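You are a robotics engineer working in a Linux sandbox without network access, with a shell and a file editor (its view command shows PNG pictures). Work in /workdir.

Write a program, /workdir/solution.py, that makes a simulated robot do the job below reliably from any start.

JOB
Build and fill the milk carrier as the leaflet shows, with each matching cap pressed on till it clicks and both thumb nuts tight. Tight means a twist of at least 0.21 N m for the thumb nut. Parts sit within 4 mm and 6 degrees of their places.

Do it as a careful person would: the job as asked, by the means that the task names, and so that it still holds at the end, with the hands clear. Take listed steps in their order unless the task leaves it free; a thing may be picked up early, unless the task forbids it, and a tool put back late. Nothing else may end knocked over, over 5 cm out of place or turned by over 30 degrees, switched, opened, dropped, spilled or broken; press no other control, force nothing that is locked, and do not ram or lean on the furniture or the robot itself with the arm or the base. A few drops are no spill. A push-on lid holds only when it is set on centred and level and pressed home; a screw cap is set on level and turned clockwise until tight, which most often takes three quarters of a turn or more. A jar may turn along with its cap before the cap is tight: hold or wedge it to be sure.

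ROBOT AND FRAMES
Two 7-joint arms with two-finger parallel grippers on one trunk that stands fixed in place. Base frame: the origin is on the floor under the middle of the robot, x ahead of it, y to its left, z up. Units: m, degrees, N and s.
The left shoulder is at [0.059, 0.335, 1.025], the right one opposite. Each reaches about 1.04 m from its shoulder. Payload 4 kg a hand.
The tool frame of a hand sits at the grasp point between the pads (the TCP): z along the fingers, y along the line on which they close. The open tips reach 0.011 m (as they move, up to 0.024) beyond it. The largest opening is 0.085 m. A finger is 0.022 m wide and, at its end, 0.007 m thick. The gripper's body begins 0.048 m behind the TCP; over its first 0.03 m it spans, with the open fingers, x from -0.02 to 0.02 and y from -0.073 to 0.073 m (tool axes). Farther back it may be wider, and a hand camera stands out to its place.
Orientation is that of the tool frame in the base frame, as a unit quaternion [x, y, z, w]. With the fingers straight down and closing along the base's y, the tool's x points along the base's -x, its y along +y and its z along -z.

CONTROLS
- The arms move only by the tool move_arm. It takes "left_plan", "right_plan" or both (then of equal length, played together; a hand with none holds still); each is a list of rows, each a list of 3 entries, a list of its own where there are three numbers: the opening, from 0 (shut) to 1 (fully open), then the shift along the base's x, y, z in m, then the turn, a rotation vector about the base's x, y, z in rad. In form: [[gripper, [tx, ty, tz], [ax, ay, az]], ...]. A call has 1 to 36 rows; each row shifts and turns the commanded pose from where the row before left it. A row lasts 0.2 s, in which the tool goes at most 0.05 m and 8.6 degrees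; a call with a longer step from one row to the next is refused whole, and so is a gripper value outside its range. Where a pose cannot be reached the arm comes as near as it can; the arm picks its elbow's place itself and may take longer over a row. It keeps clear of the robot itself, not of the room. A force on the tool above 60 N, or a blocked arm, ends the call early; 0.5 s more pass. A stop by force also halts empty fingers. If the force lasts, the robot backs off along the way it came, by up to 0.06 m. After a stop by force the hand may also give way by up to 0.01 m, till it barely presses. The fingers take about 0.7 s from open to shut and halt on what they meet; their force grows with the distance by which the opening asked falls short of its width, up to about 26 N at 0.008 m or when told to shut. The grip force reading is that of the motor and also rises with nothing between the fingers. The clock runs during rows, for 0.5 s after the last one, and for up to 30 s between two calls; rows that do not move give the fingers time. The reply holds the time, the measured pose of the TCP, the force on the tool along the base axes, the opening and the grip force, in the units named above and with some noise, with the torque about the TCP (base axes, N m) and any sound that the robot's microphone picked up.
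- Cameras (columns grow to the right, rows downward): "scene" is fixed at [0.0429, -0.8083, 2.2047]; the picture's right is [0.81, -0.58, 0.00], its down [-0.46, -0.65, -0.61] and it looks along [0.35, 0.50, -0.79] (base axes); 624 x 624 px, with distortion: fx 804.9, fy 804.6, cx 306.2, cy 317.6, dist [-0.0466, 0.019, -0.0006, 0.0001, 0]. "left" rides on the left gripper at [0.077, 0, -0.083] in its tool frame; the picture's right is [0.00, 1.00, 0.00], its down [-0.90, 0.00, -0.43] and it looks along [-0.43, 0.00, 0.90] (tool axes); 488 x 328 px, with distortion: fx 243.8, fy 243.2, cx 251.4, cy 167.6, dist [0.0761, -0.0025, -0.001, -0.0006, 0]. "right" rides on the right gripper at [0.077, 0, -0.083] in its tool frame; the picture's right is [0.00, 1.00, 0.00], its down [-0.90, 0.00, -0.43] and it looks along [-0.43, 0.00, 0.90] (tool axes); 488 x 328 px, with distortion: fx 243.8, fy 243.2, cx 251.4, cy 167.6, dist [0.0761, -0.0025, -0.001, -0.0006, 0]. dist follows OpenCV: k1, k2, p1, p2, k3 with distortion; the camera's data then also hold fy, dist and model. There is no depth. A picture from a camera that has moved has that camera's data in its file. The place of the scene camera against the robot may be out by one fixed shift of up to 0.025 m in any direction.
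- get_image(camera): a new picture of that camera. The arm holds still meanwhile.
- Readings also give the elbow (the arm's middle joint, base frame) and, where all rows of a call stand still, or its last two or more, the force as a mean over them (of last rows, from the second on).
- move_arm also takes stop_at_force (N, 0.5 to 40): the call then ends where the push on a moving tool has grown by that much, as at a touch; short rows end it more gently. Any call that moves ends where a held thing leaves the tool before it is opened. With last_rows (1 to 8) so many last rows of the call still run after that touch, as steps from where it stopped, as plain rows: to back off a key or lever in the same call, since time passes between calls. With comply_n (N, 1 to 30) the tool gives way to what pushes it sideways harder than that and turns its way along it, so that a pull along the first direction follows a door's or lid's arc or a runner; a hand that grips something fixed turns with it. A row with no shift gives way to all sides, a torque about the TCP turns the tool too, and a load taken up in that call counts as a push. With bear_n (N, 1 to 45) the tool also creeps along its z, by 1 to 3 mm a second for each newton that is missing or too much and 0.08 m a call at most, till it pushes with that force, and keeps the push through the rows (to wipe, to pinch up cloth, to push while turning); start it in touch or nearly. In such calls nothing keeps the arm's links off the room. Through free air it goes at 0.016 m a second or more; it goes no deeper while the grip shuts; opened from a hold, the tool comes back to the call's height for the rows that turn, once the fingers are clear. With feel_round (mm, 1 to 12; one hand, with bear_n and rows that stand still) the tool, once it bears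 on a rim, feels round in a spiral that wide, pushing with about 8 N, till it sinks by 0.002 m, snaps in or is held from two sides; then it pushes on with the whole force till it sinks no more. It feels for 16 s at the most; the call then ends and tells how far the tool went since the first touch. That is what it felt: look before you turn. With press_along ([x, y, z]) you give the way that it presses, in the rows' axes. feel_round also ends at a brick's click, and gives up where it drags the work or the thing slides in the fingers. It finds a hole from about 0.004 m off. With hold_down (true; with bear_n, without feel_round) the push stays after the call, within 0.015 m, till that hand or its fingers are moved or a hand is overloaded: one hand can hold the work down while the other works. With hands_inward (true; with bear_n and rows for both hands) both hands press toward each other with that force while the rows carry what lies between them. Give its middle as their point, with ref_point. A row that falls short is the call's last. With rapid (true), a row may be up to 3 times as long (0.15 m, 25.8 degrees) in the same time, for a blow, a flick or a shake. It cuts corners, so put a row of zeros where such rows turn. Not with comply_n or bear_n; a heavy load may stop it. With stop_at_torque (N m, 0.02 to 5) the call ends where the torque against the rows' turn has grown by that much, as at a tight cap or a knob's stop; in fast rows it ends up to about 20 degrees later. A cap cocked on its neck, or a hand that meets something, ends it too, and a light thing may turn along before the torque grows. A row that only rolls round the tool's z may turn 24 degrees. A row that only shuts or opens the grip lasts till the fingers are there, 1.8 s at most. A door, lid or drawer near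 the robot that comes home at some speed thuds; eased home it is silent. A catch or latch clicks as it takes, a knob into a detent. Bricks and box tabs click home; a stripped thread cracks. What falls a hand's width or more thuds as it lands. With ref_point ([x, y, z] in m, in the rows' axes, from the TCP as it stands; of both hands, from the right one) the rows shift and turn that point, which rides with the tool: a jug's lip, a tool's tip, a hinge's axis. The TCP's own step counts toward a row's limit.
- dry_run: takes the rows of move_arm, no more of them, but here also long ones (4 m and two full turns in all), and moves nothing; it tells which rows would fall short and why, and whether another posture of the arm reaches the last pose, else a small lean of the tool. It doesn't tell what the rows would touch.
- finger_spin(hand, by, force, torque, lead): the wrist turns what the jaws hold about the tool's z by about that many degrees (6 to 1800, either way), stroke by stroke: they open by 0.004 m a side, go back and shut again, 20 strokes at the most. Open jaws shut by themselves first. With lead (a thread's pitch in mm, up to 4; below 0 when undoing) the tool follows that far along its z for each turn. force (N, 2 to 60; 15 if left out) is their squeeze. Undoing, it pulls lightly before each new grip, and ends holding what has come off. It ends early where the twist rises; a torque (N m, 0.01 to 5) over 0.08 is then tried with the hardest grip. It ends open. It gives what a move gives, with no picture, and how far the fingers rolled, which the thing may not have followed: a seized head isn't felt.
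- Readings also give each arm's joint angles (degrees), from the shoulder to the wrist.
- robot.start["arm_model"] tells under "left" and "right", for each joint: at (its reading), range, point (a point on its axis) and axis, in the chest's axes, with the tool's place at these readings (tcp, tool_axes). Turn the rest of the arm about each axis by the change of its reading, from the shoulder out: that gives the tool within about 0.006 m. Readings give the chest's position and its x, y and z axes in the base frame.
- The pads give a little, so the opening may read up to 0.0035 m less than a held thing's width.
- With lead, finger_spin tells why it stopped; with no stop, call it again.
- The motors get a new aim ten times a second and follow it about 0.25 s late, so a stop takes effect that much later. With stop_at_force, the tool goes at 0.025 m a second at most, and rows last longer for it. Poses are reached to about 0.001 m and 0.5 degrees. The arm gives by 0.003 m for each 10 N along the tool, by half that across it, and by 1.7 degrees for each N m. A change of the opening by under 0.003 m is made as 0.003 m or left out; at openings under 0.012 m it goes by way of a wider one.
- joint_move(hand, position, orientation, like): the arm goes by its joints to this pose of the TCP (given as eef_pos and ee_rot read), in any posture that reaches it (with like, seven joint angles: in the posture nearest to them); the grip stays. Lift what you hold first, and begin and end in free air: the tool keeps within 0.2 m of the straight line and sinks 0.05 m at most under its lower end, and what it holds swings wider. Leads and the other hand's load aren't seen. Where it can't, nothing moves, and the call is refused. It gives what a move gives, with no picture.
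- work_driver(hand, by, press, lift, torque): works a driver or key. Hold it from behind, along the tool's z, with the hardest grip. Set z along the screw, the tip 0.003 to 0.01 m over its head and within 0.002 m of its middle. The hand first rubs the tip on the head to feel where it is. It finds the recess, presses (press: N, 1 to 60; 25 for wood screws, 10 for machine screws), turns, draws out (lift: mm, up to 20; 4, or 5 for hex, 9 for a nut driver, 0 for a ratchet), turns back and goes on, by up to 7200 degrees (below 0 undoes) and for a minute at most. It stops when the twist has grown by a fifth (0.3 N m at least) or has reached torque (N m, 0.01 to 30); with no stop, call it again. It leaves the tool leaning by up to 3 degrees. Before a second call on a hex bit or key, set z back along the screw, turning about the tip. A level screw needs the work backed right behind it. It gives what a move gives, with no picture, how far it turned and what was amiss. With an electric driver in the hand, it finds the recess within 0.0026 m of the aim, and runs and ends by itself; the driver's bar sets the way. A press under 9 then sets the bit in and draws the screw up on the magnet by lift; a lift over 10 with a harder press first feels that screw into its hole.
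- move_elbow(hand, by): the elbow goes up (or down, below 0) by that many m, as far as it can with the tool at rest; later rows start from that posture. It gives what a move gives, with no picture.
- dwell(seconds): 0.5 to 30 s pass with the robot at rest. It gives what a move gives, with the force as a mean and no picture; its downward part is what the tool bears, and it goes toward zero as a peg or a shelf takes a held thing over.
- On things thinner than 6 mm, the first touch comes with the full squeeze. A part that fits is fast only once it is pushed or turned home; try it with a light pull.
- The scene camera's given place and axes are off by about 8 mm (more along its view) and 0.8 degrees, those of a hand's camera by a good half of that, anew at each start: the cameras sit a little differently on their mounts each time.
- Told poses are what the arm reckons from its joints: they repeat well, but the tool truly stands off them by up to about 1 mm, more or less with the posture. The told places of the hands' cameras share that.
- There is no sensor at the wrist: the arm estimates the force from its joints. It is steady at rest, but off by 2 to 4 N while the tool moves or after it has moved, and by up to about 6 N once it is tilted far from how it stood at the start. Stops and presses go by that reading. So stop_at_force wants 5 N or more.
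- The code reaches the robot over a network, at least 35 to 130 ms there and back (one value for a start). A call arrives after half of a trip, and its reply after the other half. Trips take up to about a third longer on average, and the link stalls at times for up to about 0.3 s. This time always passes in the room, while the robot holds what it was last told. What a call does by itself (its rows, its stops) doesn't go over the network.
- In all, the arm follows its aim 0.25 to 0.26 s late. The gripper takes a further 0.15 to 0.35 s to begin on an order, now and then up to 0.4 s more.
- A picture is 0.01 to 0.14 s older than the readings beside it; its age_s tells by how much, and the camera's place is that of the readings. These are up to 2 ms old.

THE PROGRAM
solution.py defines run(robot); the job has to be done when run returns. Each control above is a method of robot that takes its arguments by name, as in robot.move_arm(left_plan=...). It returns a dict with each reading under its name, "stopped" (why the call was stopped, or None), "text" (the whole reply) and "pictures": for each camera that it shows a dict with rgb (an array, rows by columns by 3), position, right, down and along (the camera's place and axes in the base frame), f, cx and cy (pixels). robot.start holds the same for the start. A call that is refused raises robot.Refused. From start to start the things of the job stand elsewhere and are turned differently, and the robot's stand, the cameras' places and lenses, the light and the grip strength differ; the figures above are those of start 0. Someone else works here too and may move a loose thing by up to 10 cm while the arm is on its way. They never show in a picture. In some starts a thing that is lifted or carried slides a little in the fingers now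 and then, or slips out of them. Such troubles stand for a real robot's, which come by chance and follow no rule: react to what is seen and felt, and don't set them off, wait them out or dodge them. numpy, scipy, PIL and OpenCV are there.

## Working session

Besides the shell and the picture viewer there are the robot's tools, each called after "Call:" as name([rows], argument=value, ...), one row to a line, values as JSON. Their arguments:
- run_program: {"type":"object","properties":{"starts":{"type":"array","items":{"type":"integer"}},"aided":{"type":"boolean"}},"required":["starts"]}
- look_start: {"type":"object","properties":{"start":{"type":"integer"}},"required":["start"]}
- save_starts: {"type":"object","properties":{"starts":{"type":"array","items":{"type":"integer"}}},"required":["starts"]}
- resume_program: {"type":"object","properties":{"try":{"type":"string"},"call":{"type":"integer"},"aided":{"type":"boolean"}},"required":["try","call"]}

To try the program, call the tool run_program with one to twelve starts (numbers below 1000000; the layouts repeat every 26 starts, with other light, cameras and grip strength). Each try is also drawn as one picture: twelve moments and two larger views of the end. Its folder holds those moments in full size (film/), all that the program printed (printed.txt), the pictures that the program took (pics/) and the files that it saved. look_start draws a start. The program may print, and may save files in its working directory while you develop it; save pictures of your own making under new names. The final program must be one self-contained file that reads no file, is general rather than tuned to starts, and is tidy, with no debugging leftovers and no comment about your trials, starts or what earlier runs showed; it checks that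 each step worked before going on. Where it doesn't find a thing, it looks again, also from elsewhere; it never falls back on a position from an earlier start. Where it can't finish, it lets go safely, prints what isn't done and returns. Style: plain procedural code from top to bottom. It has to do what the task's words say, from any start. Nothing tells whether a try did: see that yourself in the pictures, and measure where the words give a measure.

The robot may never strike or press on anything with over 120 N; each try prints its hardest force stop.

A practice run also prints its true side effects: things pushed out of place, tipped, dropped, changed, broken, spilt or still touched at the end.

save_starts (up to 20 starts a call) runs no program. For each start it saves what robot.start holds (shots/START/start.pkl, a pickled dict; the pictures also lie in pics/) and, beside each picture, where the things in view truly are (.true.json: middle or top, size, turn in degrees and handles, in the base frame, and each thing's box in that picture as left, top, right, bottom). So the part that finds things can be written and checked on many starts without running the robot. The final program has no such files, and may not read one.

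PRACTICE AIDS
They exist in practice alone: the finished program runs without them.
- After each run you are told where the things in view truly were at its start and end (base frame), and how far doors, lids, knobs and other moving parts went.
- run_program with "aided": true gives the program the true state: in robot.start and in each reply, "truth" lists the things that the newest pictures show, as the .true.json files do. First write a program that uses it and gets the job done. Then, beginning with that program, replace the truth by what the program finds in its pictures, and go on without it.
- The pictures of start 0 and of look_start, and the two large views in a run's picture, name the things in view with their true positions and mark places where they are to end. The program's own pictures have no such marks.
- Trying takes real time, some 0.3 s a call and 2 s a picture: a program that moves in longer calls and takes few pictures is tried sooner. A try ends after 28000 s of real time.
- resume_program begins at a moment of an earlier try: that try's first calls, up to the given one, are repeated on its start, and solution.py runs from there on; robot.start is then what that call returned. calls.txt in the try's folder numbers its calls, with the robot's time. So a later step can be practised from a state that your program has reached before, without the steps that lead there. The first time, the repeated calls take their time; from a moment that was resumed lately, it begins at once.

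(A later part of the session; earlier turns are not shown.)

```bash
cd /workdir && tail -n 8 src/b_models.py && sed -n 1,80p src/d_plan.py
```

```text
def boxes_of(names):
    return np.concatenate([NOTHING] + [THINGS[name]["at"] @ model_of(name)["boxes"] for name in names])


def boxes_but(*names):
    return boxes_of([name for name in THINGS if name not in names])


# ---------------------------------------------------------------- planning

# A way to hold a thing: its width between the pads, the room left on each side of it, the height of the finger tips on it,
# the places along it, the hand's leans and its turns against the thing, how far it is lifted straight up,
# the frame on the thing in which all this is measured, and how awkward the hold is.
Hold = namedtuple("Hold", "width spare height places leans turns lift face cost", defaults=((0,), range(-40, 46, 5), (0,), 0.012, np.eye(4), 0.0))
HOLDS = {"end board": [Hold(0.01, 0.005, 0.133, (-0.034, -0.029, 0.029, 0.034), range(-30, 31, 3), (0, 180), 0.024)],
         "long divider": [Hold(0.012, 0.004, 0.037, (-0.045, -0.012, -0.006, 0, 0.006, 0.012, 0.045), range(-30, 31, 3), lift=0.022)],
         "side board": [Hold(0.008, 0.004, 0.04, np.arange(-0.04, 0.041, 0.01), lift=0.022)],
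         "short divider": [Hold(0.006, 0.003, 0.03, (-0.03, -0.024, 0.024, 0.03), lift=0.022)],
         "block": [Hold(0.026, 0.006, 0.074), Hold(0.053, 0.005, 0.078, turns=(90,))],
         "bottle": [Hold(0.033, 0.007, 0.121)],
         "cap": [Hold(0.04, 0.007, 0.002)],
         "nut": [Hold(0.028, 0.007, 0.002)],
         "bar": [Hold(0.017, 0.004, 0.002, np.arange(-0.06, 0.061, 0.02))],
         "floor": [Hold(0.006, 0.01, ROD_TOP - 0.022, turns=(0, 30, -30))]}
# The parts by which a thing that has fallen over can be pinched, and along which of its axes.
PINCHES = {of_kind: [(KINDS[of_kind]["boxes"][0], axis) for axis in "yz"] for of_kind in PLAIN}
PINCHES.update({"end board": [(box(-0.04, 0.04, -0.005, 0.005, 0.079, 0.16), "y"), (box(-0.083, 0.083, -0.005, 0.011, 0, 0.071), "y"),
                              (box(-0.063, 0.063, 0.005, 0.011, 0, 0.071), "z")]
                + [(box(x - 0.0115, x + 0.0115, -0.005, 0.005, -0.026, 0), "x") for x in (-0.04, 0.04)],
                "block": [(box(-0.0265, 0.0265, -0.013, 0.013, 0, 0.098), axis) for axis in "yx"],
                "bottle": [(box(-0.009, 0.009, -0.027, 0.027, 0.02, 0.09), "y")],
                "cap": [(box(-0.009, 0.009, -0.02, 0.02, 0, 0.016), "y"), (box(-0.02, 0.02, -0.009, 0.009, 0, 0.016), "z")],
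                "nut": [(box(-0.009, 0.009, -0.014, 0.014, 0.006, 0.016), "y"), (box(-0.014, 0.014, -0.007, 0.007, 0, 0.016), "z")]})
CRUISE, HOVER, RAKE, MARGIN = TABLE + 0.16, 0.04, 0.07, 0.024


def obstacles(side):
    """The boxes of the things that a hand doesn't hold, and of the other hand."""
    idle = HANDS[other(side)]
    return np.concatenate([boxes_but(HANDS[side]["holds"]), frame_of(idle["aim"]) @ hand_boxes(idle["opening"])])


def outline_of(side):
    """The boxes of a hand and of what it holds, in its tool frame."""
    hand = HANDS[side]
    if not hand["holds"]:
        return hand_boxes(hand["opening"])
    return np.concatenate([hand_boxes(hand["hold"].width), hand["grip"] @ model_of(hand["holds"])["boxes"]])


def room(poses, outline, fixed, far=0.03):
    poses = np.atleast_2d(poses)
    return np.concatenate([[]] + [gaps(frames_of(poses[first:first + 200])[:, None] @ outline, fixed, far) for first in range(0, len(poses), 200)])


def lowest(poses, outline):
    return lowest_of(frames_of(poses)[:, None] @ outline)


def within_reach(side, pose, margin=0.012):
    """The pose, leaned and shifted sideways as little as it takes to bring it well within reach."""
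    steps = np.diag([0.01, 0.01, 0, 0, 2 * DEG, 2 * DEG])
    for _ in range(60):
        trials = pose + np.vstack([np.zeros(6), steps, -steps])
        best = np.argmax(np.minimum(limits(side, trials) - margin, 0).sum(0))
        if best == 0:
            break
        pose = trials[best]
    return pose


def strain(side, path, outline, fixed):
    """By how much a path leaves the arm's reach or comes nearer to things than its ends make it."""
    poses = np.vstack([path[0], between(path, 0.012, 4 * DEG)])
    free, inside = room(poses, outline, fixed, 0.02), reach(side, poses)
    way = gone(poses * [1, 1, 1, 0.3, 0.3, 0.3])
    needed = np.minimum(np.minimum(free[0] + 0.04 * way, free[-1] + 0.04 * (way[-1] - way)), 0.02) - 0.002
    return np.maximum(needed - free, 0) + np.maximum(min(inside[0], inside[-1], 0) - 0.001 - inside, 0)


def route(side, goal):
    """The corners of a way to the goal: up above the loose things, across and down again."""
    start, outline, fixed = HANDS[side]["aim"], outline_of(side), obstacles(side)
    corners = np.array([start, (start + goal) / 2, goal])
    if np.linalg.norm((goal - start)[:2]) < 0.04 or lowest(corners, outline).min() > CRUISE:
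        if not strain(side, [start, goal], outline, fixed).any():
```

```bash
cd /workdir && cat src/e_look.py
```

```text
# ---------------------------------------------------------------- going places and looking

def is_held(side):
    return -0.005 < reading(side, "opening") - HANDS[side]["hold"].width < 0.008 and reading(side, "opening") > 0.002


def check_held(side):
    name = HANDS[side]["holds"]
    if name and not is_held(side):
        HANDS[side]["holds"] = None
        raise Dropped(name, side)


def elbow_room(side):
    return -placed(np.linalg.inv(STATE["wall"]), reading(side, "elbow"))[1]


def mind_elbow(side):
    """Raise an elbow that has swung out toward the wall."""
    shoulder = HANDS[side]["shoulder"]
    sideways = unit(np.cross([0, 0, 1], backed(tool(side), WRIST)[:3, 3] - shoulder))
    if elbow_room(side) < 0.12 and (reading(side, "elbow") - shoulder) @ sideways * (sideways @ STATE["wall"][:3, 1]) > 0.02:
        take_reply(STATE["robot"].move_elbow(hand=side, by=0.1))


def follow(side, path):
    """Go along the path, in shorter stretches the nearer the elbow is to the wall. Returns why the arm was stopped, or None."""
    hand, stopped = HANDS[side], None
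    while len(path) and not stopped:
        count = int(np.clip((elbow_room(side) - 0.07) / (0.012 if hand["holds"] else 0.025), 2, 36))
        stopped, path = play({side: np.vstack([hand["aim"], path[:count]])}), path[count:]
        check_held(side)
        mind_elbow(side)
    return stopped


def path_to(side, goal):
    """The steps to a pose: brisk ones for an empty hand, short ones for a loaded hand, so that a thing that slips isn't flung."""
    hand = HANDS[side]
    if not hand["holds"]:
        return between([hand["aim"], *np.repeat(route(side, goal), 2, axis=0)])
    corners = low_route(side, goal) if gone([hand["aim"], goal] * (1 - UP))[-1] > 0.04 else None
    return evenly(np.array([hand["aim"], *route(side, goal)]) if corners is None else corners, 0.016)


def go(side, goal, opening=None):
    """Travel to a pose through free air."""
    if opening is not None:
        HANDS[side]["opening"] = opening
    for _ in range(3):
        stopped = follow(side, path_to(side, goal))
        if not stopped:
            if not HANDS[side]["holds"]:
                HANDS[side]["aim"] = goal + 0.3 * (pose_of(side, tool(side), goal[3]) - goal)
            return
        move(side, within_reach(side, HANDS[side]["aim"] + 0.02 * UP), step=0.01)
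    raise Trouble(f"the {side} arm was held up: {stopped}")


def choose_parking(table):
    """Let the arms wait well apart, the left one as near the wall as is safe."""
    spare = -placed(np.linalg.inv(table), HANDS["left"]["shoulder"])[1] - 0.21
    HANDS["left"]["heading"] = yaw_of(table) + np.clip(spare / 0.41, -12 * DEG, 20 * DEG)
    HANDS["right"]["heading"] = yaw_of(table) - 20 * DEG


def park(side):
    if np.abs(HANDS[side]["aim"] - parking(side)).max() > 0.02:
        go(side, parking(side))


def travel(side, goal, opening=None):
    park(other(side))
    go(side, goal, opening)


def viewpoint(side, target, distance, heading, roll, lean, above):
    """The pose nearest to the wanted one from which a hand's camera has the target so far above its middle, and how far off it is."""
    options = np.array(list(itertools.product(np.arange(0, 0.2, 0.025), np.array([0, -30, 30, -60, 60]) * DEG,
                                              np.array([0, -45, 45, -90, 90]) * DEG, np.arange(-30, 41, 5) * DEG)))
    frames = np.tile(np.eye(4), (len(options), 1, 1))
    frames[:, :3, :3] = Rotation.from_euler("ZYZ", [heading, -lean, roll] + options[:, [1, 3, 2]] * [1, -1, 1]).as_matrix() @ DOWN
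    eyes = target - (distance + options[:, :1]) * (frames[:, :3, :3] @ CAMERA_AXES @ [0, -np.sin(above), np.cos(above)])
    frames[:, :3, 3] = eyes - frames[:, :3, :3] @ CAMERA_AT
    poses, costs = poses_of(side, frames), np.abs(options) @ [6, 1, 1, 1.5]
    outline, fixed = outline_of(side), boxes_but(HANDS[side]["holds"])
    good = (reach(side, poses) > 0.004) & (lowest(poses, outline) > STATE["ceiling"])
    for i in sorted(np.flatnonzero(good), key=costs.__getitem__)[:300]:
        if room(poses[i], outline, fixed)[0] > 0.025:
            return poses[i], costs[i]
    return None, np.inf


def watch(target, distance, heading=None, roll=0.0, lean=26 * DEG, sides=None, above=0.0):
    """A list with a view of the target from the hand that does it best; empty if none can."""
    options = []
    for side in sides or STATE["sides"]:
        pose, cost = viewpoint(side, target, distance, azimuth(side, target) if heading is None else heading, roll, lean, above)
        options.append((cost + np.linalg.norm(target - HANDS[side]["shoulder"]), side, pose))
    _, side, pose = min(options, key=lambda option: option[0])
    if pose is None:
        return []
    try:
        travel(side, pose, None if HANDS[side]["holds"] else 0.0)
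    except Blocked:
        return []
    return [snap(side)]


def look_around(target, distance):
    """Views of the target from five sides, clear of the fingers."""
    side = by_distance(target, STATE["sides"])[0]
    return [view for heading, lean in np.array([(0, 14), (90, -17), (0, 43), (-90, -17), (0, -15)]) * DEG
            for view in watch(target, distance, azimuth(side, target) + heading, lean=lean, above=12 * DEG)]


def look_over_table(roll):
    return [view for y, x in itertools.product((-0.12, -0.4, -0.7, -0.95), (0.12, 0.35))
            for view in watch(placed(THINGS["table"]["at"], [x, y, 0]), 0.4, roll=roll)]


def by_distance(point, sides=SIDES):
    return sorted(sides, key=lambda side: np.linalg.norm(point[:3] - HANDS[side]["shoulder"]))


def learn_grey(views):
    for side in {view["camera"] for view in views}:
        STATE[side + " grey"] = table_grey([view for view in views if view["camera"] == side])
    for view in views:
        view.pop("colours", None)


def scene_middle():
    """The frame on the table at which the scene camera is aimed, with x away from the robot."""
    scene = STATE["robot"].start["pictures"]["scene"]
    position, along = np.array(scene["position"]), np.array(scene["along"])
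    middle = position + along * (TABLE - position[2]) / along[2]
    return frame(*middle, np.arctan2(middle[1], middle[0]))


def find_floor():
    """Look where the scene camera is aimed, and then around there, for the carrier's floor."""
    ahead, views = scene_middle(), []
    for offset in ((0, 0), (-0.05, -0.15), (-0.05, 0.15), (0.1, 0), (0, -0.3)):
        target = placed(ahead, [*offset, 0])
        views += watch(target, 0.45, sides=by_distance(target)[:1])
        found = search("floor", 1, views[-2:], target, 0.4, span=0.012, least=1.2, step=0.01)
        if found:
            flip = abs(wrapped(yaw_of(found[0]) - yaw_of(ahead))) > np.pi / 2
            add_thing("floor", "floor", found[0] @ frame(yaw=np.pi * flip))
            return views
    raise Trouble("the carrier's floor was not found")


def find_fixed(of_kind, views, middle, radius, **options):
    """Find a large thing, with more views of where it should be if these don't show it."""
    for distance, roll in ((0.45, 0), (0.5, 40 * DEG), (0.5, -40 * DEG), (None, None)):
        found = search(of_kind, 1, views, middle, radius, span=0.012, least=0.85, **options)
        if found:
            return add_thing(of_kind, of_kind, found[0])
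        views += watch(middle, distance, roll=roll) if distance else []
    raise Trouble(f"the {of_kind} was not found")


def find_loose(views):
    """Add the loose things that are still missing and that the views show. Returns whether all are known."""
    middle = placed(THINGS["table"]["at"], [0.25, -0.55, 0])
    for of_kind, count in LOOSE.items():
        missing = [name for name in (f"{of_kind} {k + 1}" for k in range(count)) if name not in THINGS]
        for name, where in zip(missing, search(of_kind, len(missing), views, middle, 0.62, least=1.35) if missing else []):
            add_thing(name, of_kind, where)
            if of_kind in ("bottle", "cap"):
                paint = THINGS[name]["paint"] = paint_of(name, views)
                if not paint or sum(THINGS[each]["paint"] == paint for each in named(of_kind)) > 2:
                    del THINGS[name]
    return sum(thing["kind"] in LOOSE for thing in THINGS.values()) == sum(LOOSE.values())


def complete(views):
    """Look over the table from more sides until all the loose things are known."""
    for roll in (50 * DEG, -50 * DEG, None):
        if find_loose(views):
            return
        views += look_over_table(roll) if roll else []
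    raise Trouble("some of the parts were not found")


def survey():
    """Find the floor, the rack and the furniture, and learn how the hands' cameras sit. Until it is seen, the wall is taken to be near."""
    THINGS.clear()
    STATE.update(ceiling=TABLE + 0.25, sides=SIDES, wall=frame(*HANDS["left"]["shoulder"], yaw_of(scene_middle())) @ frame(y=0.15))
    for side in SIDES:
        move(side, np.array([*HANDS[side]["aim"][:2], 1.04, *HANDS[side]["aim"][3:]]), parking(side), opening=0.0)
    views = find_floor()
    middle = THINGS["floor"]["at"][:3, 3]
    add_thing("table", "table", frame(*middle[:2], TABLE, yaw_of(STATE["wall"])) @ frame(-0.2, 0.5))
    STATE["sides"] = [side for side in SIDES if np.linalg.norm(middle - HANDS[side]["shoulder"]) < 0.92] or by_distance(middle)[:1]
    for side, (roll, lean) in itertools.product(STATE["sides"], ((-80, 15), (0, 26), (80, 15))):
        views += watch(middle, 0.36, roll=roll * DEG, lean=lean * DEG, sides=[side])
    views = [view for view in views if view["camera"] in STATE["sides"]]
    learn_grey(views)
    calibrate(views)
    find_fixed("rack", views, middle, 0.45, step=0.008)
    for name, of_kind, y, z in RACK:
        add_thing(name, of_kind, THINGS["rack"]["at"] @ frame(0, y, z), "rack")
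    away = THINGS["rack"]["at"][:3, 3] - middle
    ahead = frame(*middle[:2], TABLE, np.arctan2(-away[0], away[1]))
    for y in (0.12, 0.36):
        views += watch(placed(ahead, [-0.1, y, 0]), 0.45, yaw_of(ahead))
    find_fixed("table", views, placed(ahead, [-0.22, 0.58, 0]), 0.25, step=0.012, yaws=yaw_of(ahead) + np.arange(-24, 25, 1.5) * DEG)
    table = STATE["wall"] = THINGS["table"]["at"]
    choose_parking(table)
    for x, y, lean in ((0.14, -0.12, 26), (0.3, -0.15, 35), (0.3, -0.5, 35), (0.1, -0.6, 26), (0.3, -0.85, 35), (0.1, -0.9, 26)):
        views += watch(placed(table, [x, y, 0]), 0.45, yaw_of(table), lean=lean * DEG)
    learn_grey(views)
    find_fixed("leaflet", views, placed(ahead, [0.22, 0, 0]), 0.25, step=0.008, yaws=yaw_of(table) + np.arange(-30, 31, 2) * DEG)
    align("rack", views, 0.003)
    STATE.update(ceiling=CRUISE, survey=views)
    complete(views)


def has_left(name, views):
    """Whether the views show neither a loose thing's colour nor its edges at its place."""
    model, where = model_of(name), THINGS[name]["at"]
    hits, shown = probe(views, [cover_map(view, movables([name])) for view in views], model["probes"][model["probes"][:, 3] == model["probes"][0, 3]],
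                        np.array([[*where[:3, 3], yaw_of(where)]]), not model["symmetry"])
    return np.mean(shown > 0) > 0.75 and hits.sum() < 0.3 * shown.sum() and not locate(name, views, (0.004,))


def search_colours(name, views, radius):
    """Look for a loose thing on the table around its last place. Returns whether it was found."""
    thing = THINGS.pop(name)
    for where in search(thing["kind"], 2, views, thing["at"][:3, 3], radius, least=1.35):
        THINGS[name] = dict(thing, at=where)
        if "paint" not in thing or paint_of(name, views) == thing["paint"]:
            return True
    THINGS[name] = thing
    return False


def look_for(name, middle, radius):
    """Look at a place from all sides for a part that may lie any way, and at what it may have pushed. Returns whether it is there."""
    of_kind = THINGS[name]["kind"]
    STATE["ceiling"] = CRUISE + 0.06 * (of_kind == "end board")
    views = look_around(middle, 0.24 if of_kind in ("cap", "nut") else 0.3)
    STATE["ceiling"] = CRUISE
    if len(views) < 2 or not examine(name, views, middle, radius):
        return False
    for each in neighbours(name, 0.02):
        locate(THINGS[each]["on"] or each, views)
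    return True


def neighbours(name, distance):
    """The parts near a thing that are not yet in the carrier."""
    return [each for each, thing in THINGS.items() if each != name and thing["kind"] in SEATS and thing["on"] != "floor"
            and gaps(boxes_of([name])[None], boxes_of([each]), distance)[0] < distance]


def middle_of(name):
    return (THINGS[name]["at"] @ heart_of(name))[:3, 3]


def places_to_look(name):
    """Where a lost part may be, and how far around: below its last place, then wherever its colour shows on the table."""
    below, views = (middle_of(name) + [*middle_of(name)[:2], TABLE]) / 2, []
    yield below, 0.16
    for roll in (0, 60 * DEG):
        views += look_over_table(roll)
        for place in coloured_patches(name, views, below):
            yield place, 0.1


def find_fallen(name):
    """Find a part however it lies. If it is off the middle of the views, it is looked at once more."""
    THINGS[name]["doubts"] += 1
    for middle, radius in places_to_look(name):
        if look_for(name, middle, radius) and (np.linalg.norm(middle_of(name) - middle) < 0.07 or look_for(name, middle_of(name), 0.08)):
            return
    raise Trouble(f"the {THINGS[name]['kind']} was not found again")


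def find_again(name):
    """Look for a thing that isn't where it was. A loose one that stood upright has most likely been moved a little."""
    middle, views, thing = np.array([*THINGS[name]["at"][:2, 3], TABLE]), [], THINGS[name]
    if name in ("floor", "rack"):
        for rolls, radius, turn in (((0,), 0.03, 15), ((60, -60), 0.12, 35)):
            views = [view for roll in rolls for view in watch(middle, 0.42, roll=roll * DEG)]
            if search_edges(name, views, radius, turn * DEG):
                return
        raise Trouble(f"the {name} was not found again")
    for roll in (0, 60) if thing["kind"] in LOOSE and not thing["doubts"] and not is_astray(name) else ():
        views += watch(middle, 0.31, roll=roll * DEG)
        if search_colours(name, views, 0.15):
            THINGS[name]["doubts"] = 1
            return
    find_fallen(name)


def refresh(views):
    """Find the loose things again that the views show to have left their places. Returns whether there were any."""
    before = {name: THINGS[name]["at"] for name in loose_things()}
    gone = [name for name in before if has_left(name, views)]
    for name in gone:
        find_again(name)
    return any(np.linalg.norm((THINGS[name]["at"] - before[name])[:3, 3]) > 0.005 for name in gone)


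def locate(name, views, spans=(0.003, 0.012)):
    """Take a thing's exact place from the views. Returns whether they show it there."""
    before = THINGS[name]["at"]
    for span in spans:
        if align(name, views, span)[0] > 0.5:
            return True
        set_frame(name, before)
    return False
```

```bash
cd /workdir && cat src/f_handle.py
```

```text
# ---------------------------------------------------------------- taking and putting down

def apart(first, second):
    """The distance and the angle between two frames."""
    step = np.linalg.inv(first) @ second
    return np.linalg.norm(step[:3, 3]), np.linalg.norm(cv2.Rodrigues(step[:3, :3])[0])


def aim_at(side, where):
    """The pose for a tool frame near the hand's present one."""
    return pose_of(side, where, HANDS[side]["aim"][3])


def opening_for(name, side, grip):
    """The opening with which to come down over a thing: as wide as its neighbours let it be, in case it leans."""
    width, spare = HANDS[side]["hold"][:2]
    poses = poses_of(side, [backed(THINGS[name]["at"] @ grip, distance) for distance in (0, HOVER / 2, HOVER)])
    openings = np.minimum(width + 2 * spare + np.array([0.012, 0.008, 0.004]), WIDEST)
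    return next((opening for opening in openings if room(poses, hand_boxes(opening), boxes_but(name, "table")).min() > 0.004), width + 2 * spare)


def close_in(name, side, grip):
    """Bring the open hand over the thing, looking on the way. Returns whether the thing is still where it was."""
    before, opening, whole = THINGS[name]["at"], opening_for(name, side, grip), THINGS[name]["on"] or name
    hover = pose_of(side, backed(before @ grip, HOVER))
    rise = CRUISE + 0.01 - lowest(hover, hand_boxes(opening))[0]
    if rise > 0.02:
        travel(side, within_reach(side, hover + rise * UP), opening)
        if refresh([snap(side)]):
            return False
    travel(side, hover, opening)
    views = [snap(side)]
    if not locate(whole, views, (0.003,) if is_astray(name) else (0.003, 0.012)) and THINGS[whole]["doubts"] < 2:
        find_again(whole)
        return False
    shift, turn = apart(before, THINGS[name]["at"])
    return shift < 0.006 and turn < 6 * DEG and not refresh(views)


def between_pads(side, name, planned):
    """A thing's frame in the tool frame, once the pads have centred and squared it."""
    grip = np.linalg.inv(tool(side)) @ THINGS[name]["at"]
    square = np.eye(4)
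    square[:3, :3] = cv2.Rodrigues(np.cross(grip[:3, :3] @ planned[:3, 1], [0, 1, 0]))[0]
    grip = square @ grip
    return frame(y=-placed(grip, planned[:3, 3])[1]) @ grip


def let_go(side):
    """Open the fingers a little and draw the hand back along them."""
    width, spare = HANDS[side]["hold"][:2]
    HANDS[side]["holds"] = None
    move(side, opening=max(width + 2 * spare, 0.0125, HANDS[side]["opening"]), rest=2)
    move(side, aim_at(side, backed(frame_of(HANDS[side]["aim"]), HOVER)), step=0.01, rest=1)


def close_on(side, at):
    """Bring the open hand to this tool frame and shut it. Returns whether it holds something as wide as it should; if not, it draws back."""
    stopped = move(side, aim_at(side, backed(at, 0.8 * HOVER)), aim_at(side, at), step=0.005, rest=1, stop_at_force=8)
    if not stopped:
        move(side, opening=0.0, rest=2)
    if stopped or not is_held(side):
        STATE["misses"] += 1
        let_go(side)
        return False
    return True


def take(name, chosen):
    """Pick a thing up as planned. Returns whether it is in the hand."""
    side, grip = chosen["side"], chosen["grip"]
    HANDS[side]["hold"] = chosen["hold"]
    if not close_in(name, side, grip):
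        return False
    if not close_on(side, THINGS[name]["at"] @ grip):
        find_fallen(name)
        return False
    HANDS[side].update(holds=name, grip=between_pads(side, name, grip), source=THINGS[name]["at"])
    THINGS[name].update(on=None, doubts=0)
    STATE["misses"] = 0
    move(side, HANDS[side]["aim"] + chosen["hold"].lift * UP, step=0.005, stop_at_force=20)
    check_held(side)
    return True


def hand_over(name, taker):
    """Pass the held thing to the other hand. Returns whether that has it; if not, the thing is put down."""
    side, giver = taker["side"], other(taker["side"])
    HANDS[side]["hold"] = taker["hold"]
    travel(giver, holding_at(giver, taker["meeting"]))
    for _ in range(2):
        look_at_load(giver, snap(giver))
        go(side, pose_of(side, backed(THINGS[name]["at"] @ taker["grip"], HOVER)), opened_for(taker["hold"]))
        check_held(giver)
        if close_on(side, THINGS[name]["at"] @ taker["grip"]):
            HANDS[side].update(holds=name, grip=between_pads(side, name, taker["grip"]), source=None)
            let_go(giver)
            check_held(side)
            return True
    check_held(giver)
    put_back(giver)
    return False


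def holding_at(side, where):
    """The pose that brings the held thing to this frame."""
    return pose_of(side, where @ np.linalg.inv(HANDS[side]["grip"]))


def look_at_load(side, view):
    """Take from the view whether the held thing has slid along the fingers or turned between the pads.

    Of the flat boards and the bar the camera sees only the top, which doesn't tell; they right themselves as they go in.
    """
    name, hand = HANDS[side]["holds"], HANDS[side]
    seen = None if THINGS[name]["kind"] in PLAIN or side not in STATE["sides"] else trace(dict(view, rim=-30), name, 0.001)
    if not seen:
        return
    lever = max(0.03, 0.6 * np.linalg.norm(hand["grip"][:3, 3]))
    slips = np.array(list(itertools.product(np.arange(-20, 35) * 0.0005, np.arange(-0.25, 0.25, 0.0005 / lever), np.arange(-2, 3) * 0.0005)))
    steps = np.tile(np.eye(4), (len(slips), 1, 1))
    steps[:, :3, :3] = Rotation.from_rotvec(slips[:, 1:2] * [0, 1, 0]).as_matrix()
    steps[:, :3, 3] = slips[:, [2, 1, 0]] * [1, 0, 1] + [0, 0, 0.012] - 0.012 * steps[:, :3, 2]
    points = placed(hand["grip"], seen["points"])
    moves = np.array([shifts(seen, view["tool"] @ step @ hand["grip"]) for step in (frame(z=0.002), frame(tilt=(0, 0.002 / lever)))])
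    weights = np.minimum(np.abs(moves).max(0) / 2, 1) ** 2
    if THINGS[name]["kind"] == "end board":
        weights *= np.abs(seen["normal"][:, 1]) > 0.7
    use = weights > 0.1
    merit = np.concatenate([edge_match(view, view["tool"] @ some, points[use], seen["normal"][use], weights[use]) for some in np.array_split(steps, 20)])
    sizes = np.abs(slips * [1, lever, 1])
    best = np.argmax(merit - np.minimum(sizes[:, :2], 0.003).sum(1) * 30 - sizes @ [3, 3, 30])
    if sizes[best, :2].max() > 0.0017 and merit[best] > merit[sizes[:, :2].max(1) < 0.0006].max() + 0.16:
        hand["grip"] = steps[best] @ hand["grip"]
        THINGS[name]["at"] = view["tool"] @ hand["grip"]


def put_down(side, spot):
    name = HANDS[side]["holds"]
    travel(side, holding_at(side, frame(z=0.035) @ spot))
    look_at_load(side, snap(side))
    move(side, holding_at(side, frame(z=0.008) @ spot), step=0.004, stop_at_force=8)
    move(side, holding_at(side, frame(z=-0.0015) @ spot), step=0.002, stop_at_force=8)
    let_go(side)
    THINGS[name]["at"] = spot
    if not locate(name, [snap(side)]):
        find_fallen(name)


def ease_off(side):
    """Lower the held thing until it rests on something, and let it go."""
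    move(side, HANDS[side]["aim"] + UP * (TABLE - HANDS[side]["aim"][2]), step=0.004, stop_at_force=8)
    let_go(side)


def put_back(side):
    """Put the held thing down where it was taken, or straight below if it came from the other hand."""
    name = HANDS[side]["holds"]
    if HANDS[side]["source"] is not None:
        return put_down(side, HANDS[side]["source"])
    park(other(side))
    ease_off(side)
    find_fallen(name)


def recover(name, side):
    """Find a thing again that has left the fingers."""
    let_go(side)
    find_fallen(name)


def finished(floor):
    """The boxes of the carrier with all its boards, standing there."""
    boards = [seat @ KINDS[of_kind]["boxes"] for of_kind, seats in SEATS.items() if of_kind not in LOOSE for seat in seats]
    return floor @ np.concatenate([KINDS["floor"]["boxes"], *boards])


def surroundings(floor):
    """The boxes of the fixed things and of the carrier, once it is built there."""
    return np.concatenate([boxes_of(["table", "leaflet", "rack"]), finished(floor)])


def free_spots(name, keep_clear):
    """Places on the open table for a part: first those with room around them, near the arms and away from the table's edge."""
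    model, table, views = model_of(name), THINGS["table"]["at"], STATE["survey"]
    yaws = np.arange(0, min(model["symmetry"], np.pi) or 0.1, 30 * DEG)
    spots = np.array([table @ frame(x, -y, model["height"] - TABLE, yaw) for x in np.arange(0.04, 0.4, 0.02) for y in np.arange(0.08, 1.1, 0.02) for yaw in yaws])
    distance = np.min([np.linalg.norm(spots[:, :2, 3] - HANDS[side]["shoulder"][:2], axis=1) for side in STATE["sides"]], axis=0)
    spots, distance = spots[distance < 0.82], distance[distance < 0.82]
    around = np.abs(model["boxes"][0, [0, 1], [0, 1]]).max() if not model["symmetry"] else model["boxes"][0, [0, 1], [0, 1]]
    hits, shown = probe(views, [cover_map(view, []) for view in views], probes((GREY, oblong(*(around + np.full(2, 0.02))), 0)),
                        np.column_stack([spots[:, :2, 3], np.full(len(spots), TABLE), np.arctan2(spots[:, 1, 0], spots[:, 0, 0])]), False)
    inside = np.linalg.inv(table) @ spots @ model["boxes"][0]
    on_table = ((hits > 0.3 * shown).all(1) | (inside[:, 1, 3] > -0.7)) & (inside[:, 0, 3] - np.abs(inside[:, 0, :3]).sum(1) > 0.015)
    spots, distance = spots[on_table], distance[on_table]
    fixed = np.concatenate([boxes_but(name, "table"), boxes_of(["table"])[:1], keep_clear])
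    free = np.concatenate([gaps(spots[first:first + 300, None] @ model["boxes"][:4], fixed, 0.07) for first in range(0, len(spots), 300)])
    merit = free - 0.25 * np.maximum(np.abs(distance - 0.56) - 0.1, 0) - 0.05 * np.linalg.norm(spots[:, :2, 3] - THINGS[name]["at"][:2, 3], axis=1)
    merit -= 0.7 * np.maximum(0.12 - (np.linalg.inv(table) @ spots)[:, 0, 3], 0)
    return [spots[i] for i in np.argsort(-merit) if free[i] > 0.015]


def good_spots(name, floor, keep_clear, seats):
    """Free spots from which a part can go to one of the seats, once the carrier stands at `floor`."""
    of_kind, others = THINGS[name]["kind"], boxes_but(name, "floor")
    later = np.concatenate([surroundings(floor), others[gaps(others[:, None], keep_clear) > 0.012]]) if of_kind in LOOSE else boxes_but(name)
    spots = free_spots(name, np.concatenate([finished(floor), keep_clear]))
    for spot in spots[:40:2] + spots[40::1 + len(spots) // 100]:
        onward = plan_seating(of_kind, spot, seats or SEATS[of_kind], floor, later)
        if onward and onward["merit"] > 0.01:
            yield spot


def would_swing(name):
    """Whether a thing lies so far over that it would swing in the usual hold."""
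    return THINGS[name]["kind"] in ("bottle", "block") and THINGS[name]["at"][2, 2] < 0.8


def ways_to_take(name, fixed):
    of_kind = THINGS[name]["kind"]
    holds = ([] if would_swing(name) else HOLDS[of_kind]) + (odd_holds(of_kind) if is_astray(name) else [])
    return grasps(of_kind, THINGS[name]["at"], fixed, holds, STATE["sides"])


def plan_aside(name, spots):
    """Grips, one for each hand in turn, by which a part comes to stand on one of the spots, and that spot; no grips if there is no way."""
    of_kind, where, fixed = THINGS[name]["kind"], THINGS[name]["at"], boxes_but(name)
    firsts = ways_to_take(name, fixed)
    holds, tried = list({id(first["hold"]): first["hold"] for first in firsts if first["grip"][2, 2] < -0.3}.values())[:24], []
    for spot in itertools.islice(spots, 0 if not firsts else 12 if is_astray(name) else None):
        tried.append(spot)
        chosen = holds and plan(of_kind, where, [[frame(z=0.035) @ spot, spot]], fixed, holds=holds)
        if chosen:
            return [chosen], spot
    for count, spot in itertools.product((0, 1), tried[::4]):
        stages = [grasps(of_kind, None, fixed, odd_holds(of_kind), SIDES) for _ in range(count)] + [grasps(of_kind, spot, fixed, HOLDS[of_kind], SIDES)]
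        for first in firsts[:6] + firsts[6::1 + len(firsts) // 8]:
            passes = plan_passes(first, where, stages, fixed)
            if passes:
                return [first, *passes], spot
    return [], None


def set_aside(name, floor, keep_clear=NOTHING, seats=None, depth=0):
    """Stand a part upright on a better spot. If its neighbours are in the hand's way, they are moved first."""
    for _ in range(6):
        chain, spot = plan_aside(name, good_spots(name, floor, keep_clear, seats))
        try:
            if chain and take(name, chain[0]) and all(hand_over(name, taker) for taker in chain[1:]):
                return put_down(chain[-1]["side"], spot)
        except Dropped as dropped:
            recover(*dropped.args)
        if not chain:
            near = [each for each in neighbours(name, 0.08) if not THINGS[each]["on"] or is_astray(name)]
            if not near or depth > 1:
                break
            freeing = [each for each in near if ways_to_take(name, boxes_but(name, each))]
            tallest = max(freeing or near, key=lambda each: np.ptp(model_of(each)["edges"][:, 2]) - apart(THINGS[name]["at"], THINGS[each]["at"])[0])
            set_aside(tallest, floor, keep_clear, depth=depth + 1)
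    raise Trouble(f"the {THINGS[name]['kind']} could not be moved to a better place")


# ---------------------------------------------------------------- making room to work

def ease_of_bar(where, later):
    """How well the bar can be taken from there."""
    chosen = plan_seating("bar", where, SEATS["bar"], THINGS["floor"]["at"], later) or plan("bar", where, [[where]], later)
    return chosen["merit"] if chosen else -1.0


def drawings(where, later):
    """Ways to draw the bar along its y, about pivots on its axis: how well it can be taken after each, and its frames."""
    for pivot in (10, 0.25, -0.25, 0.12, -0.12):
        for distance in np.arange(0.01, min(0.2, 0.6 * abs(pivot)), 0.01):
            frames = np.array([where @ frame(pivot, yaw=-part / pivot) @ frame(-pivot) for part in np.linspace(0, distance, 6)])
            if gaps(frames[None, -1:] @ KINDS["bar"]["boxes"], later[later[:, 2, 3] > TABLE])[0] < 0.004:
                break
            ease = ease_of_bar(frames[-1], later)
            yield ease - 0.02 * distance, frames, RAKE
            if ease > 0.015:
                break


def pushings(where, later):
    """The same for ways to push it along its length, to where it can then be drawn."""
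    for distance in (-0.15, -0.1, -0.05, 0.05, 0.1, 0.15):
        frames = np.array([where @ frame(part) for part in np.linspace(0, distance, 6)])
        if gaps(frames[None, 1:] @ KINDS["bar"]["boxes"], later[later[:, 2, 3] > TABLE])[0] > -0.004:
            yield max([-1.0] + [way[0] for way in drawings(frames[-1], later)]) - 0.003 - 0.02 * abs(distance), frames, 0.0


def sliding_path(side, frames, opening, fixed):
    """Poses that lead the bar through the frames, with open fingers behind it or shut ones at its end; None if there is no room."""
    best, most = None, 0.0015
    way = np.array([0, 1] if opening else [np.sign((np.linalg.inv(frames[0]) @ frames[-1])[0, 3]), 0])
    frames = [frames[0] @ frame(*-0.006 * way), *frames, frames[-1] @ frame(*-0.004 * way)]
    for place, first, last in itertools.product((0, -0.02, 0.02) if opening else (-0.133 * way[0],), range(10, 46, 5), range(0, 41, 10)):
        stops = []
        for where, lean in zip(frames, np.array([first, *np.linspace(first, last, len(frames) - 2), last]) * DEG):
            behind = way[1] * (0.0085 + 0.011 * np.tan(lean) + 0.011 * np.cos(lean))
            stops.append(tips_at(where @ frame(place, -behind, 0.003 + 0.011 * np.sin(lean), -90 * DEG), lean, opening))
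        path = poses_of(side, np.array([backed(stops[0], HOVER), *stops, backed(stops[-1], HOVER)]))
        inside = reach(side, path).min()
        if inside > 0.002:
            merit = min(room(path, hand_boxes(opening), fixed, 0.004).min(), inside) - 0.001 * first * DEG - 0.002 * abs(place)
            if merit > most:
                best, most = path, merit
    return best


def choose_slide(name, ways, least):
    """The best of the ways that a hand can follow: the loose things in its way, the bar's frames, the hand, its path and its opening."""
    options = []
    for merit, frames, opening in ways:
        in_way = [each for each in loose_things() if each != name and gaps(boxes_of([each])[None], frames @ KINDS["bar"]["boxes"][0])[0] < 0.012]
        if merit > least:
            options.append((merit - 0.003 * len(in_way), in_way, frames, opening))
    for _, in_way, frames, opening in sorted(options, key=lambda option: -option[0])[:15]:
        for side in by_distance(frames[-1, :3, 3], STATE["sides"]):
            path = sliding_path(side, frames, opening, boxes_but(name, *in_way))
            if path is not None:
                return in_way, frames, side, path, opening
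    return None


def draw_in(name, later):
    """Where the bar lies too far off to be taken, slide it nearer with the finger tips. Returns whether anything was moved."""
    for count in range(8):
        if THINGS[name]["at"][:2, 1] @ THINGS[name]["at"][:2, 3] > 0:
            THINGS[name]["at"] = THINGS[name]["at"] @ frame(yaw=np.pi)
        where = THINGS[name]["at"]
        ease = ease_of_bar(where, later)
        slide = ease < 0.01 and (choose_slide(name, drawings(where, later), max(ease, 0) + 0.003)
                                 or ease < 0.004 and choose_slide(name, pushings(where, later), max(ease, -0.003)))
        if not slide:
            return count > 0
        in_way, frames, side, path, opening = slide
        if in_way:
            set_aside(in_way[0], THINGS["floor"]["at"], frames @ KINDS["bar"]["boxes"][0])
            continue
        travel(side, path[0], opening)
        views = [snap(side)]
        if locate(name, views) and apart(where, THINGS[name]["at"])[0] < 0.004:
            move(side, *path[1:-1], step=0.005, turn=3 * DEG, stop_at_force=10)
            move(side, aim_at(side, backed(frame_of(HANDS[side]["aim"]), HOVER)), step=0.01, rest=1)
            THINGS[name]["at"], views = frames[-1], [snap(side)]
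        if not locate(name, views):
            find_again(name)
    return True


def is_workable(floor):
    """Whether the arms reach every seat of the boards and nuts with the floor standing there."""
    for of_kind in ("end board", "side board", "nut"):
        for seat in SEATS[of_kind]:
            sources = [floor @ seat] if of_kind == "nut" else [THINGS["rack"]["at"] @ frame(0, y, z) for _, k, y, z in RACK if k == of_kind]
            chosen = plan_seating(of_kind, sources[0], [seat], floor, NOTHING)
            if not chosen or chosen["merit"] < 0.014:
                return False
    return True


def working_place():
    """Where the floor is to stand: where it is, or else near the table's front edge, beside the rack."""
    floor, table = THINGS["floor"]["at"], THINGS["table"]["at"]
    if is_workable(floor):
        return floor
    beside = (np.linalg.inv(table) @ THINGS["rack"]["at"])[1, 3] - 0.2
    places = [table @ frame(0.12, beside - shift, 0.016, 4 * DEG) for shift in np.arange(0, 0.12, 0.005)]
    return next(place for place in places if gaps((place @ KINDS["floor"]["boxes"])[None], boxes_of(["rack"]))[0] > 0.02)


def floor_path(goal, count):
    start = THINGS["floor"]["at"]
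    turn = wrapped(yaw_of(goal) - yaw_of(start))
    return np.array([frame(*(start[:3, 3] + t * (goal - start)[:3, 3]), yaw_of(start) + t * turn) for t in np.linspace(0, 1, count)])


def shift_floor(goal):
    """Take the floor by its two rods and carry it to the goal, just above the table."""
    views = watch(THINGS["floor"]["at"][:3, 3], 0.33)
    if not locate("floor", views):
        return find_again("floor")
    if refresh(views):
        return
    grips, costs = grips_of(HOLDS["floor"][0])
    path, holds = floor_path(goal, 28), {}
    for side, y in zip(SIDES, (ROD, -ROD)):
        options, HANDS[side]["hold"] = frame(0, y) @ grips, HOLDS["floor"][0]
        merit = rate(side, HOLDS["floor"][0], path[[0, -1]] @ options[:, None], 0, boxes_but(*members("floor"))) - costs
        if not np.isfinite(merit.max()):
            raise Trouble("the rods of the floor are out of reach")
        holds[side] = options[np.argmax(merit)]
    for side in by_distance(HANDS["left"]["aim"]):
        go(side, pose_of(side, backed(path[0] @ holds[side], HOVER)), 0.026)
    if locate("floor", [snap(side) for side in SIDES]) and apart(path[0], THINGS["floor"]["at"])[0] < 0.006:
        path = floor_path(goal, 28)
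        stopped = [move(side, aim_at(side, path[0] @ holds[side]), step=0.005, stop_at_force=8) for side in SIDES]
        if not any(stopped):
            for side in SIDES:
                HANDS[side]["opening"] = 0.0
            play({side: np.tile(HANDS[side]["aim"], (6, 1)) for side in SIDES})
            if all(is_held(side) for side in SIDES):
                lifted = np.array([frame(z=0.003) @ path[0], *(frame(z=0.006) @ path), frame(z=0.003) @ path[-1], path[-1], path[-1]])
                play({side: np.vstack([HANDS[side]["aim"], poses_of(side, lifted @ holds[side])]) for side in SIDES}, stop_at_force=25)
                left, right = (placed(tool(side) @ np.linalg.inv(holds[side]), [0, y, 0]) for side, y in zip(SIDES, (ROD, -ROD)))
                set_frame("floor", frame(*(left + right)[:2] / 2, TABLE + 0.016, np.arctan2((right - left)[0], (left - right)[1])))
        for side in SIDES:
            let_go(side)
        locate("floor", [snap(side) for side in SIDES])


def make_room():
    """Move the floor to where the arms can work on it, and move the loose things that would be out of their reach."""
    goal = working_place()
    for _ in range(4):
        if apart(goal, THINGS["floor"]["at"])[0] < 0.008:
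            break
        swept = floor_path(goal, 6) @ KINDS["floor"]["boxes"][0]
        for name in loose_things():
            if gaps(boxes_of([name])[None], swept)[0] < 0.012:
                set_aside(name, goal, swept)
        shift_floor(goal)
    floor = THINGS["floor"]["at"]
    later = np.concatenate([surroundings(floor), [floor @ box(-0.055, 0.055, -0.07, 0.07, 0, 0.145)]])
    for name in loose_things():
        of_kind, where = THINGS[name]["kind"], THINGS[name]["at"]
        if of_kind == "bar":
            draw_in(name, later)
        elif not plan(of_kind, where, [[where]], later, np.arange(-30, 31, 5)):
            set_aside(name, floor)
```

```bash
cd /workdir && cat src/g_build.py
```

```text
# ---------------------------------------------------------------- building

TAPS = [(0, 0), (0, 0.8), (0, -0.8), (1.3, 0), (-1.3, 0), (0, 1.6), (0, -1.6), (1.3, 0.8), (-1.3, -0.8), (1.3, -0.8), (-1.3, 0.8),
        (2.6, 0), (-2.6, 0), (0, 2.4), (0, -2.4)]
TIGHT = 0.3


def held_at(side):
    return THINGS[HANDS[side]["holds"]]["at"]


def steer(side, where):
    """Bring the held part to this frame, going by the arm's readings."""
    for _ in range(4):
        now = held_at(side)
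        shift, turn = where[:3, 3] - now[:3, 3], apart(now, where)[1]
        if np.linalg.norm(shift * [1, 1, 0.3]) < 0.00045 and turn < 0.45 * DEG:
            return
        aim, step = HANDS[side]["aim"], where @ np.linalg.inv(now) if turn > 0.3 * DEG else frame(*shift)
        share = 1.0 if np.linalg.norm(shift) > 0.002 else 0.6
        if move(side, aim + share * (aim_at(side, step @ frame_of(aim)) - aim), step=0.004, turn=3 * DEG, stop_at_force=8):
            return


def line_up(side, base, where):
    """Hold the part at this frame on the base, going by what the camera sees of both. Returns whether the carrier is where it was."""
    views = [snap(side)]
    look_at_load(side, views[0])
    if not locate("floor", views):
        search_edges("floor", views, 0.12, 35 * DEG)
        return False
    if base != "floor":
        locate(base, views, (0.002,))
    steer(side, THINGS[base]["at"] @ where)
    return True


def height_over(side, seat):
    return held_at(side)[2, 3] - seat[2, 3]


def lower(side, seat, height, force=8):
    """Lower the held part to this height over its seat. Returns the height that it came to."""
    move(side, HANDS[side]["aim"] - UP * (height_over(side, seat) - height), step=0.004, rest=1, stop_at_force=force)
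    check_held(side)
    return height_over(side, seat)


def tap_in(side, seat, goal, slack):
    """Lower the held part to a height over its seat, and feel for the way by light taps where it catches."""
    caught, tap = lower(side, seat, goal - 0.001), 0
    while caught > goal + slack:
        if tap == len(TAPS):
            return False
        move(side, HANDS[side]["aim"] + 0.003 * UP, step=0.003)
        steer(side, seat @ frame(*np.array(TAPS[tap]) / 1000, caught + 0.002))
        height = lower(side, seat, goal - 0.001, 8 if tap else 14)
        caught, tap = (height, 0) if height < caught - 0.0025 else (caught, tap + 1)
    return True


def push_home(side, seat):
    """Push the held part down into its seat. It may have slid down in the fingers, so it is in once it has passed the last place where it can catch."""
    if not tap_in(side, seat, 0.0, {"end board": 0.006, "nut": 0.008, "bar": 0.012}.get(THINGS[HANDS[side]["holds"]]["kind"], 0.024)):
        return False
    lower(side, seat, -0.012, 10)
    return True


def press_on(side, seat):
    """Set the held cap on its bottle and press it. Returns whether it clicked."""
    clicks = STATE["clicks"]
    lower(side, seat, -0.004)
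    if STATE["clicks"] == clicks:
        lower(side, seat, -0.02, 35)
    return STATE["clicks"] > clicks


def spin(side, name, degrees, torque):
    """Turn the nut between the fingers. Returns whether the twist rose to the torque."""
    HANDS[side].update(holds=None, opening=0.042)
    reply = take_reply(STATE["robot"].finger_spin(hand=side, by=degrees, force=15, torque=torque, lead=1.0))
    HANDS[side]["aim"] = read_pose(side)
    height = (np.linalg.inv(THINGS["floor"]["at"]) @ THINGS[name]["at"])[2, 3]
    THINGS[name]["at"] = frame(z=-min(reply["fingers rolled"] / 360000, height - 0.176)) @ THINGS[name]["at"]
    return "torque asked" in str(reply["stopped"])


def tighten(name):
    """Run a started nut down and make it tight."""
    where = THINGS[name]["at"]
    chosen = plan("nut", where, [[where]], boxes_but(name, "floor"), (0,))
    if not chosen:
        raise Trouble("a thumb nut is out of reach")
    side = chosen["side"]
    HANDS[side]["hold"] = chosen["hold"]
    travel(side, pose_of(side, backed(where @ chosen["grip"], HOVER)), 0.042)
    if not locate("floor", [snap(side)]):
        raise Trouble("the carrier is not where it was")
    move(side, aim_at(side, THINGS[name]["at"] @ chosen["grip"] @ frame(z=-0.002)), step=0.005, rest=1, stop_at_force=8)
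    tight = any(spin(side, name, 1080, TIGHT) for _ in range(3))
    let_go(side)
    if not tight:
        raise Trouble("a thumb nut did not come tight")


def insert(side, base, way):
    """Lead the held part along its way on the base and make it fast. Returns whether it got there."""
    of_kind = THINGS[HANDS[side]["holds"]]["kind"]
    travel(side, holding_at(side, THINGS[base]["at"] @ way[0]))
    if not line_up(side, base, way[0]):
        return False
    for where in way[1:-1]:
        move(side, holding_at(side, THINGS[base]["at"] @ where), step=0.004, turn=4 * DEG, stop_at_force=8)
        check_held(side)
        if not line_up(side, base, where):
            return False
    if of_kind == "short divider":
        if not (tap_in(side, THINGS[base]["at"] @ way[-1], 0.046, 0.008) and line_up(side, base, way[-1] @ frame(z=0.045))):
            return False
    return (press_on if of_kind == "cap" else push_home)(side, THINGS[base]["at"] @ way[-1])


def withdraw(side, base, way):
    """Lift the held part back along its way."""
    for where in THINGS[base]["at"] @ way[-2::-1]:
        if where[2, 3] > held_at(side)[2, 3]:
            move(side, HANDS[side]["aim"] + UP * (where - held_at(side))[2, 3], step=0.004, stop_at_force=25)
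            move(side, holding_at(side, where), step=0.004, turn=4 * DEG, stop_at_force=8)
    check_held(side)


def is_at(name, where):
    """Whether a thing is at this frame, as nearly as the leaflet asks."""
    step = np.linalg.inv(where) @ THINGS[name]["at"]
    symmetry = model_of(name)["symmetry"]
    turn = max(np.arccos(min(step[2, 2], 1)), abs(wrapped(yaw_of(step), symmetry)) if symmetry else 0)
    return max(np.linalg.norm(step[:2, 3]), abs(step[2, 3])) < 0.004 and turn < 5.5 * DEG


def bring(name, side, base, way):
    """Put the held part in its place, let it go and look at it. Returns whether it went in; if not, it is put back."""
    of_kind = THINGS[name]["kind"]
    for _ in range(2):
        if insert(side, base, way):
            THINGS[name].update(on="floor", at=THINGS[base]["at"] @ way[-1])
            if of_kind == "nut":
                spin(side, name, 900, 0.08)
            let_go(side)
            views = [snap(side)]
            locate("floor", views)
            if not (locate(name, views, (0.003,)) and is_at(name, THINGS[base]["at"] @ way[-1])):
                look_for(name, middle_of(name), 0.12)
            return True
        withdraw(side, base, way)
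    STATE["misses"] += 1
    put_back(side)
    if not locate("floor", watch(THINGS["floor"]["at"][:3, 3], 0.36)):
        find_again("floor")
    return False


def seat_part(of_kind, seat, paint=None, base="floor"):
    """Bring a part of this kind, and of this colour, to its seat on the base."""
    for _ in range(12):
        names = [name for name, thing in THINGS.items() if thing["kind"] == of_kind and thing["on"] != "floor" and thing.get("paint") == paint]
        where, went_in = THINGS[base]["at"], False
        options = [(plan_seating(of_kind, THINGS[name]["at"], [seat], where, boxes_but(name)), name) for name in list(filter(is_astray, names)) or names]
        chosen, name = max(options, key=lambda option: option[0]["merit"] if option[0] else -np.inf)
        try:
            if chosen and not would_swing(name):
                went_in = take(name, chosen) and bring(name, chosen["side"], base, np.linalg.inv(where) @ chosen["way"])
            elif of_kind != "bar" or is_astray(name) or ways_to_take(name, boxes_but(name)) or not draw_in(name, boxes_but(name)):
                set_aside(name, THINGS["floor"]["at"], seats=[np.linalg.inv(THINGS["floor"]["at"]) @ where @ seat])
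        except Dropped as dropped:
            recover(*dropped.args)
            went_in = of_kind not in ("cap", "nut")
        if went_in:
            THINGS[name]["on"] = "floor" if is_at(name, THINGS[base]["at"] @ seat) else None
        if THINGS[name]["on"] == "floor":
            return
    raise Trouble(f"the {of_kind} could not be seated")


def steps():
    """The leaflet's steps after the floor, in their order."""
    for of_kind in ("end board", "long divider", "side board", "short divider", "block"):
        for seat in SEATS[of_kind]:
            yield of_kind, seat
    for x, y, paint in BOTTLE_SEATS:
        yield "bottle", frame(x, y), paint
    for name in named("bottle"):
        yield "cap", frame(z=0.128), THINGS[name]["paint"], name
    for of_kind in ("bar", "nut"):
        for seat in SEATS[of_kind]:
            yield of_kind, seat


def build():
    """Do the steps that are left. Both nuts are started before either is tightened, so that the bar stays level."""
    for step in itertools.islice(steps(), len(members("floor")) - 1, None):
        seat_part(*step)
    first, second = sorted(named("nut"), key=lambda name: apart(tool("left"), THINGS[name]["at"])[0])
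    for name in (first, second, first):
        tighten(name)


def clear_hands():
    """Put back what a hand still holds, and draw both hands back."""
    for side in sorted(SIDES, key=lambda side: not HANDS[side]["holds"]):
        try:
            if HANDS[side]["holds"]:
                put_back(side)
            park(side)
        except Dropped as dropped:
            recover(*dropped.args)
            park(side)


def give_up(reason):
    """Lower what is still held until it rests, let it go and tell what is left to do."""
    for side, hand in HANDS.items():
        if hand["holds"]:
            ease_off(side)
        if hand["aim"][2] < 1.05:
            move(side, within_reach(side, hand["aim"] + UP * (1.05 - hand["aim"][2])), step=0.005, stop_at_force=8)
    seated = [THINGS[name]["kind"] for name in members("floor")[1:]]
    left = [f"{len(seats) - seated.count(of_kind)} x {of_kind}" for of_kind, seats in SEATS.items() if seated.count(of_kind) < len(seats)]
    print(f"Not finished: {reason}. Not in place: {', '.join(left) or 'nothing'}. The thumb nuts are not known to be tight.")


def run(robot):
    begin(robot)
    reason, done = None, False
    for _ in range(4):
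        try:
            if "survey" in STATE:
                clear_hands()
                complete(STATE["survey"])
            else:
                survey()
            if not done:
                make_room()
                build()
                done = True
            return clear_hands()
        except Exception as trouble:
            reason = trouble
    if not done:
        give_up(reason)
```

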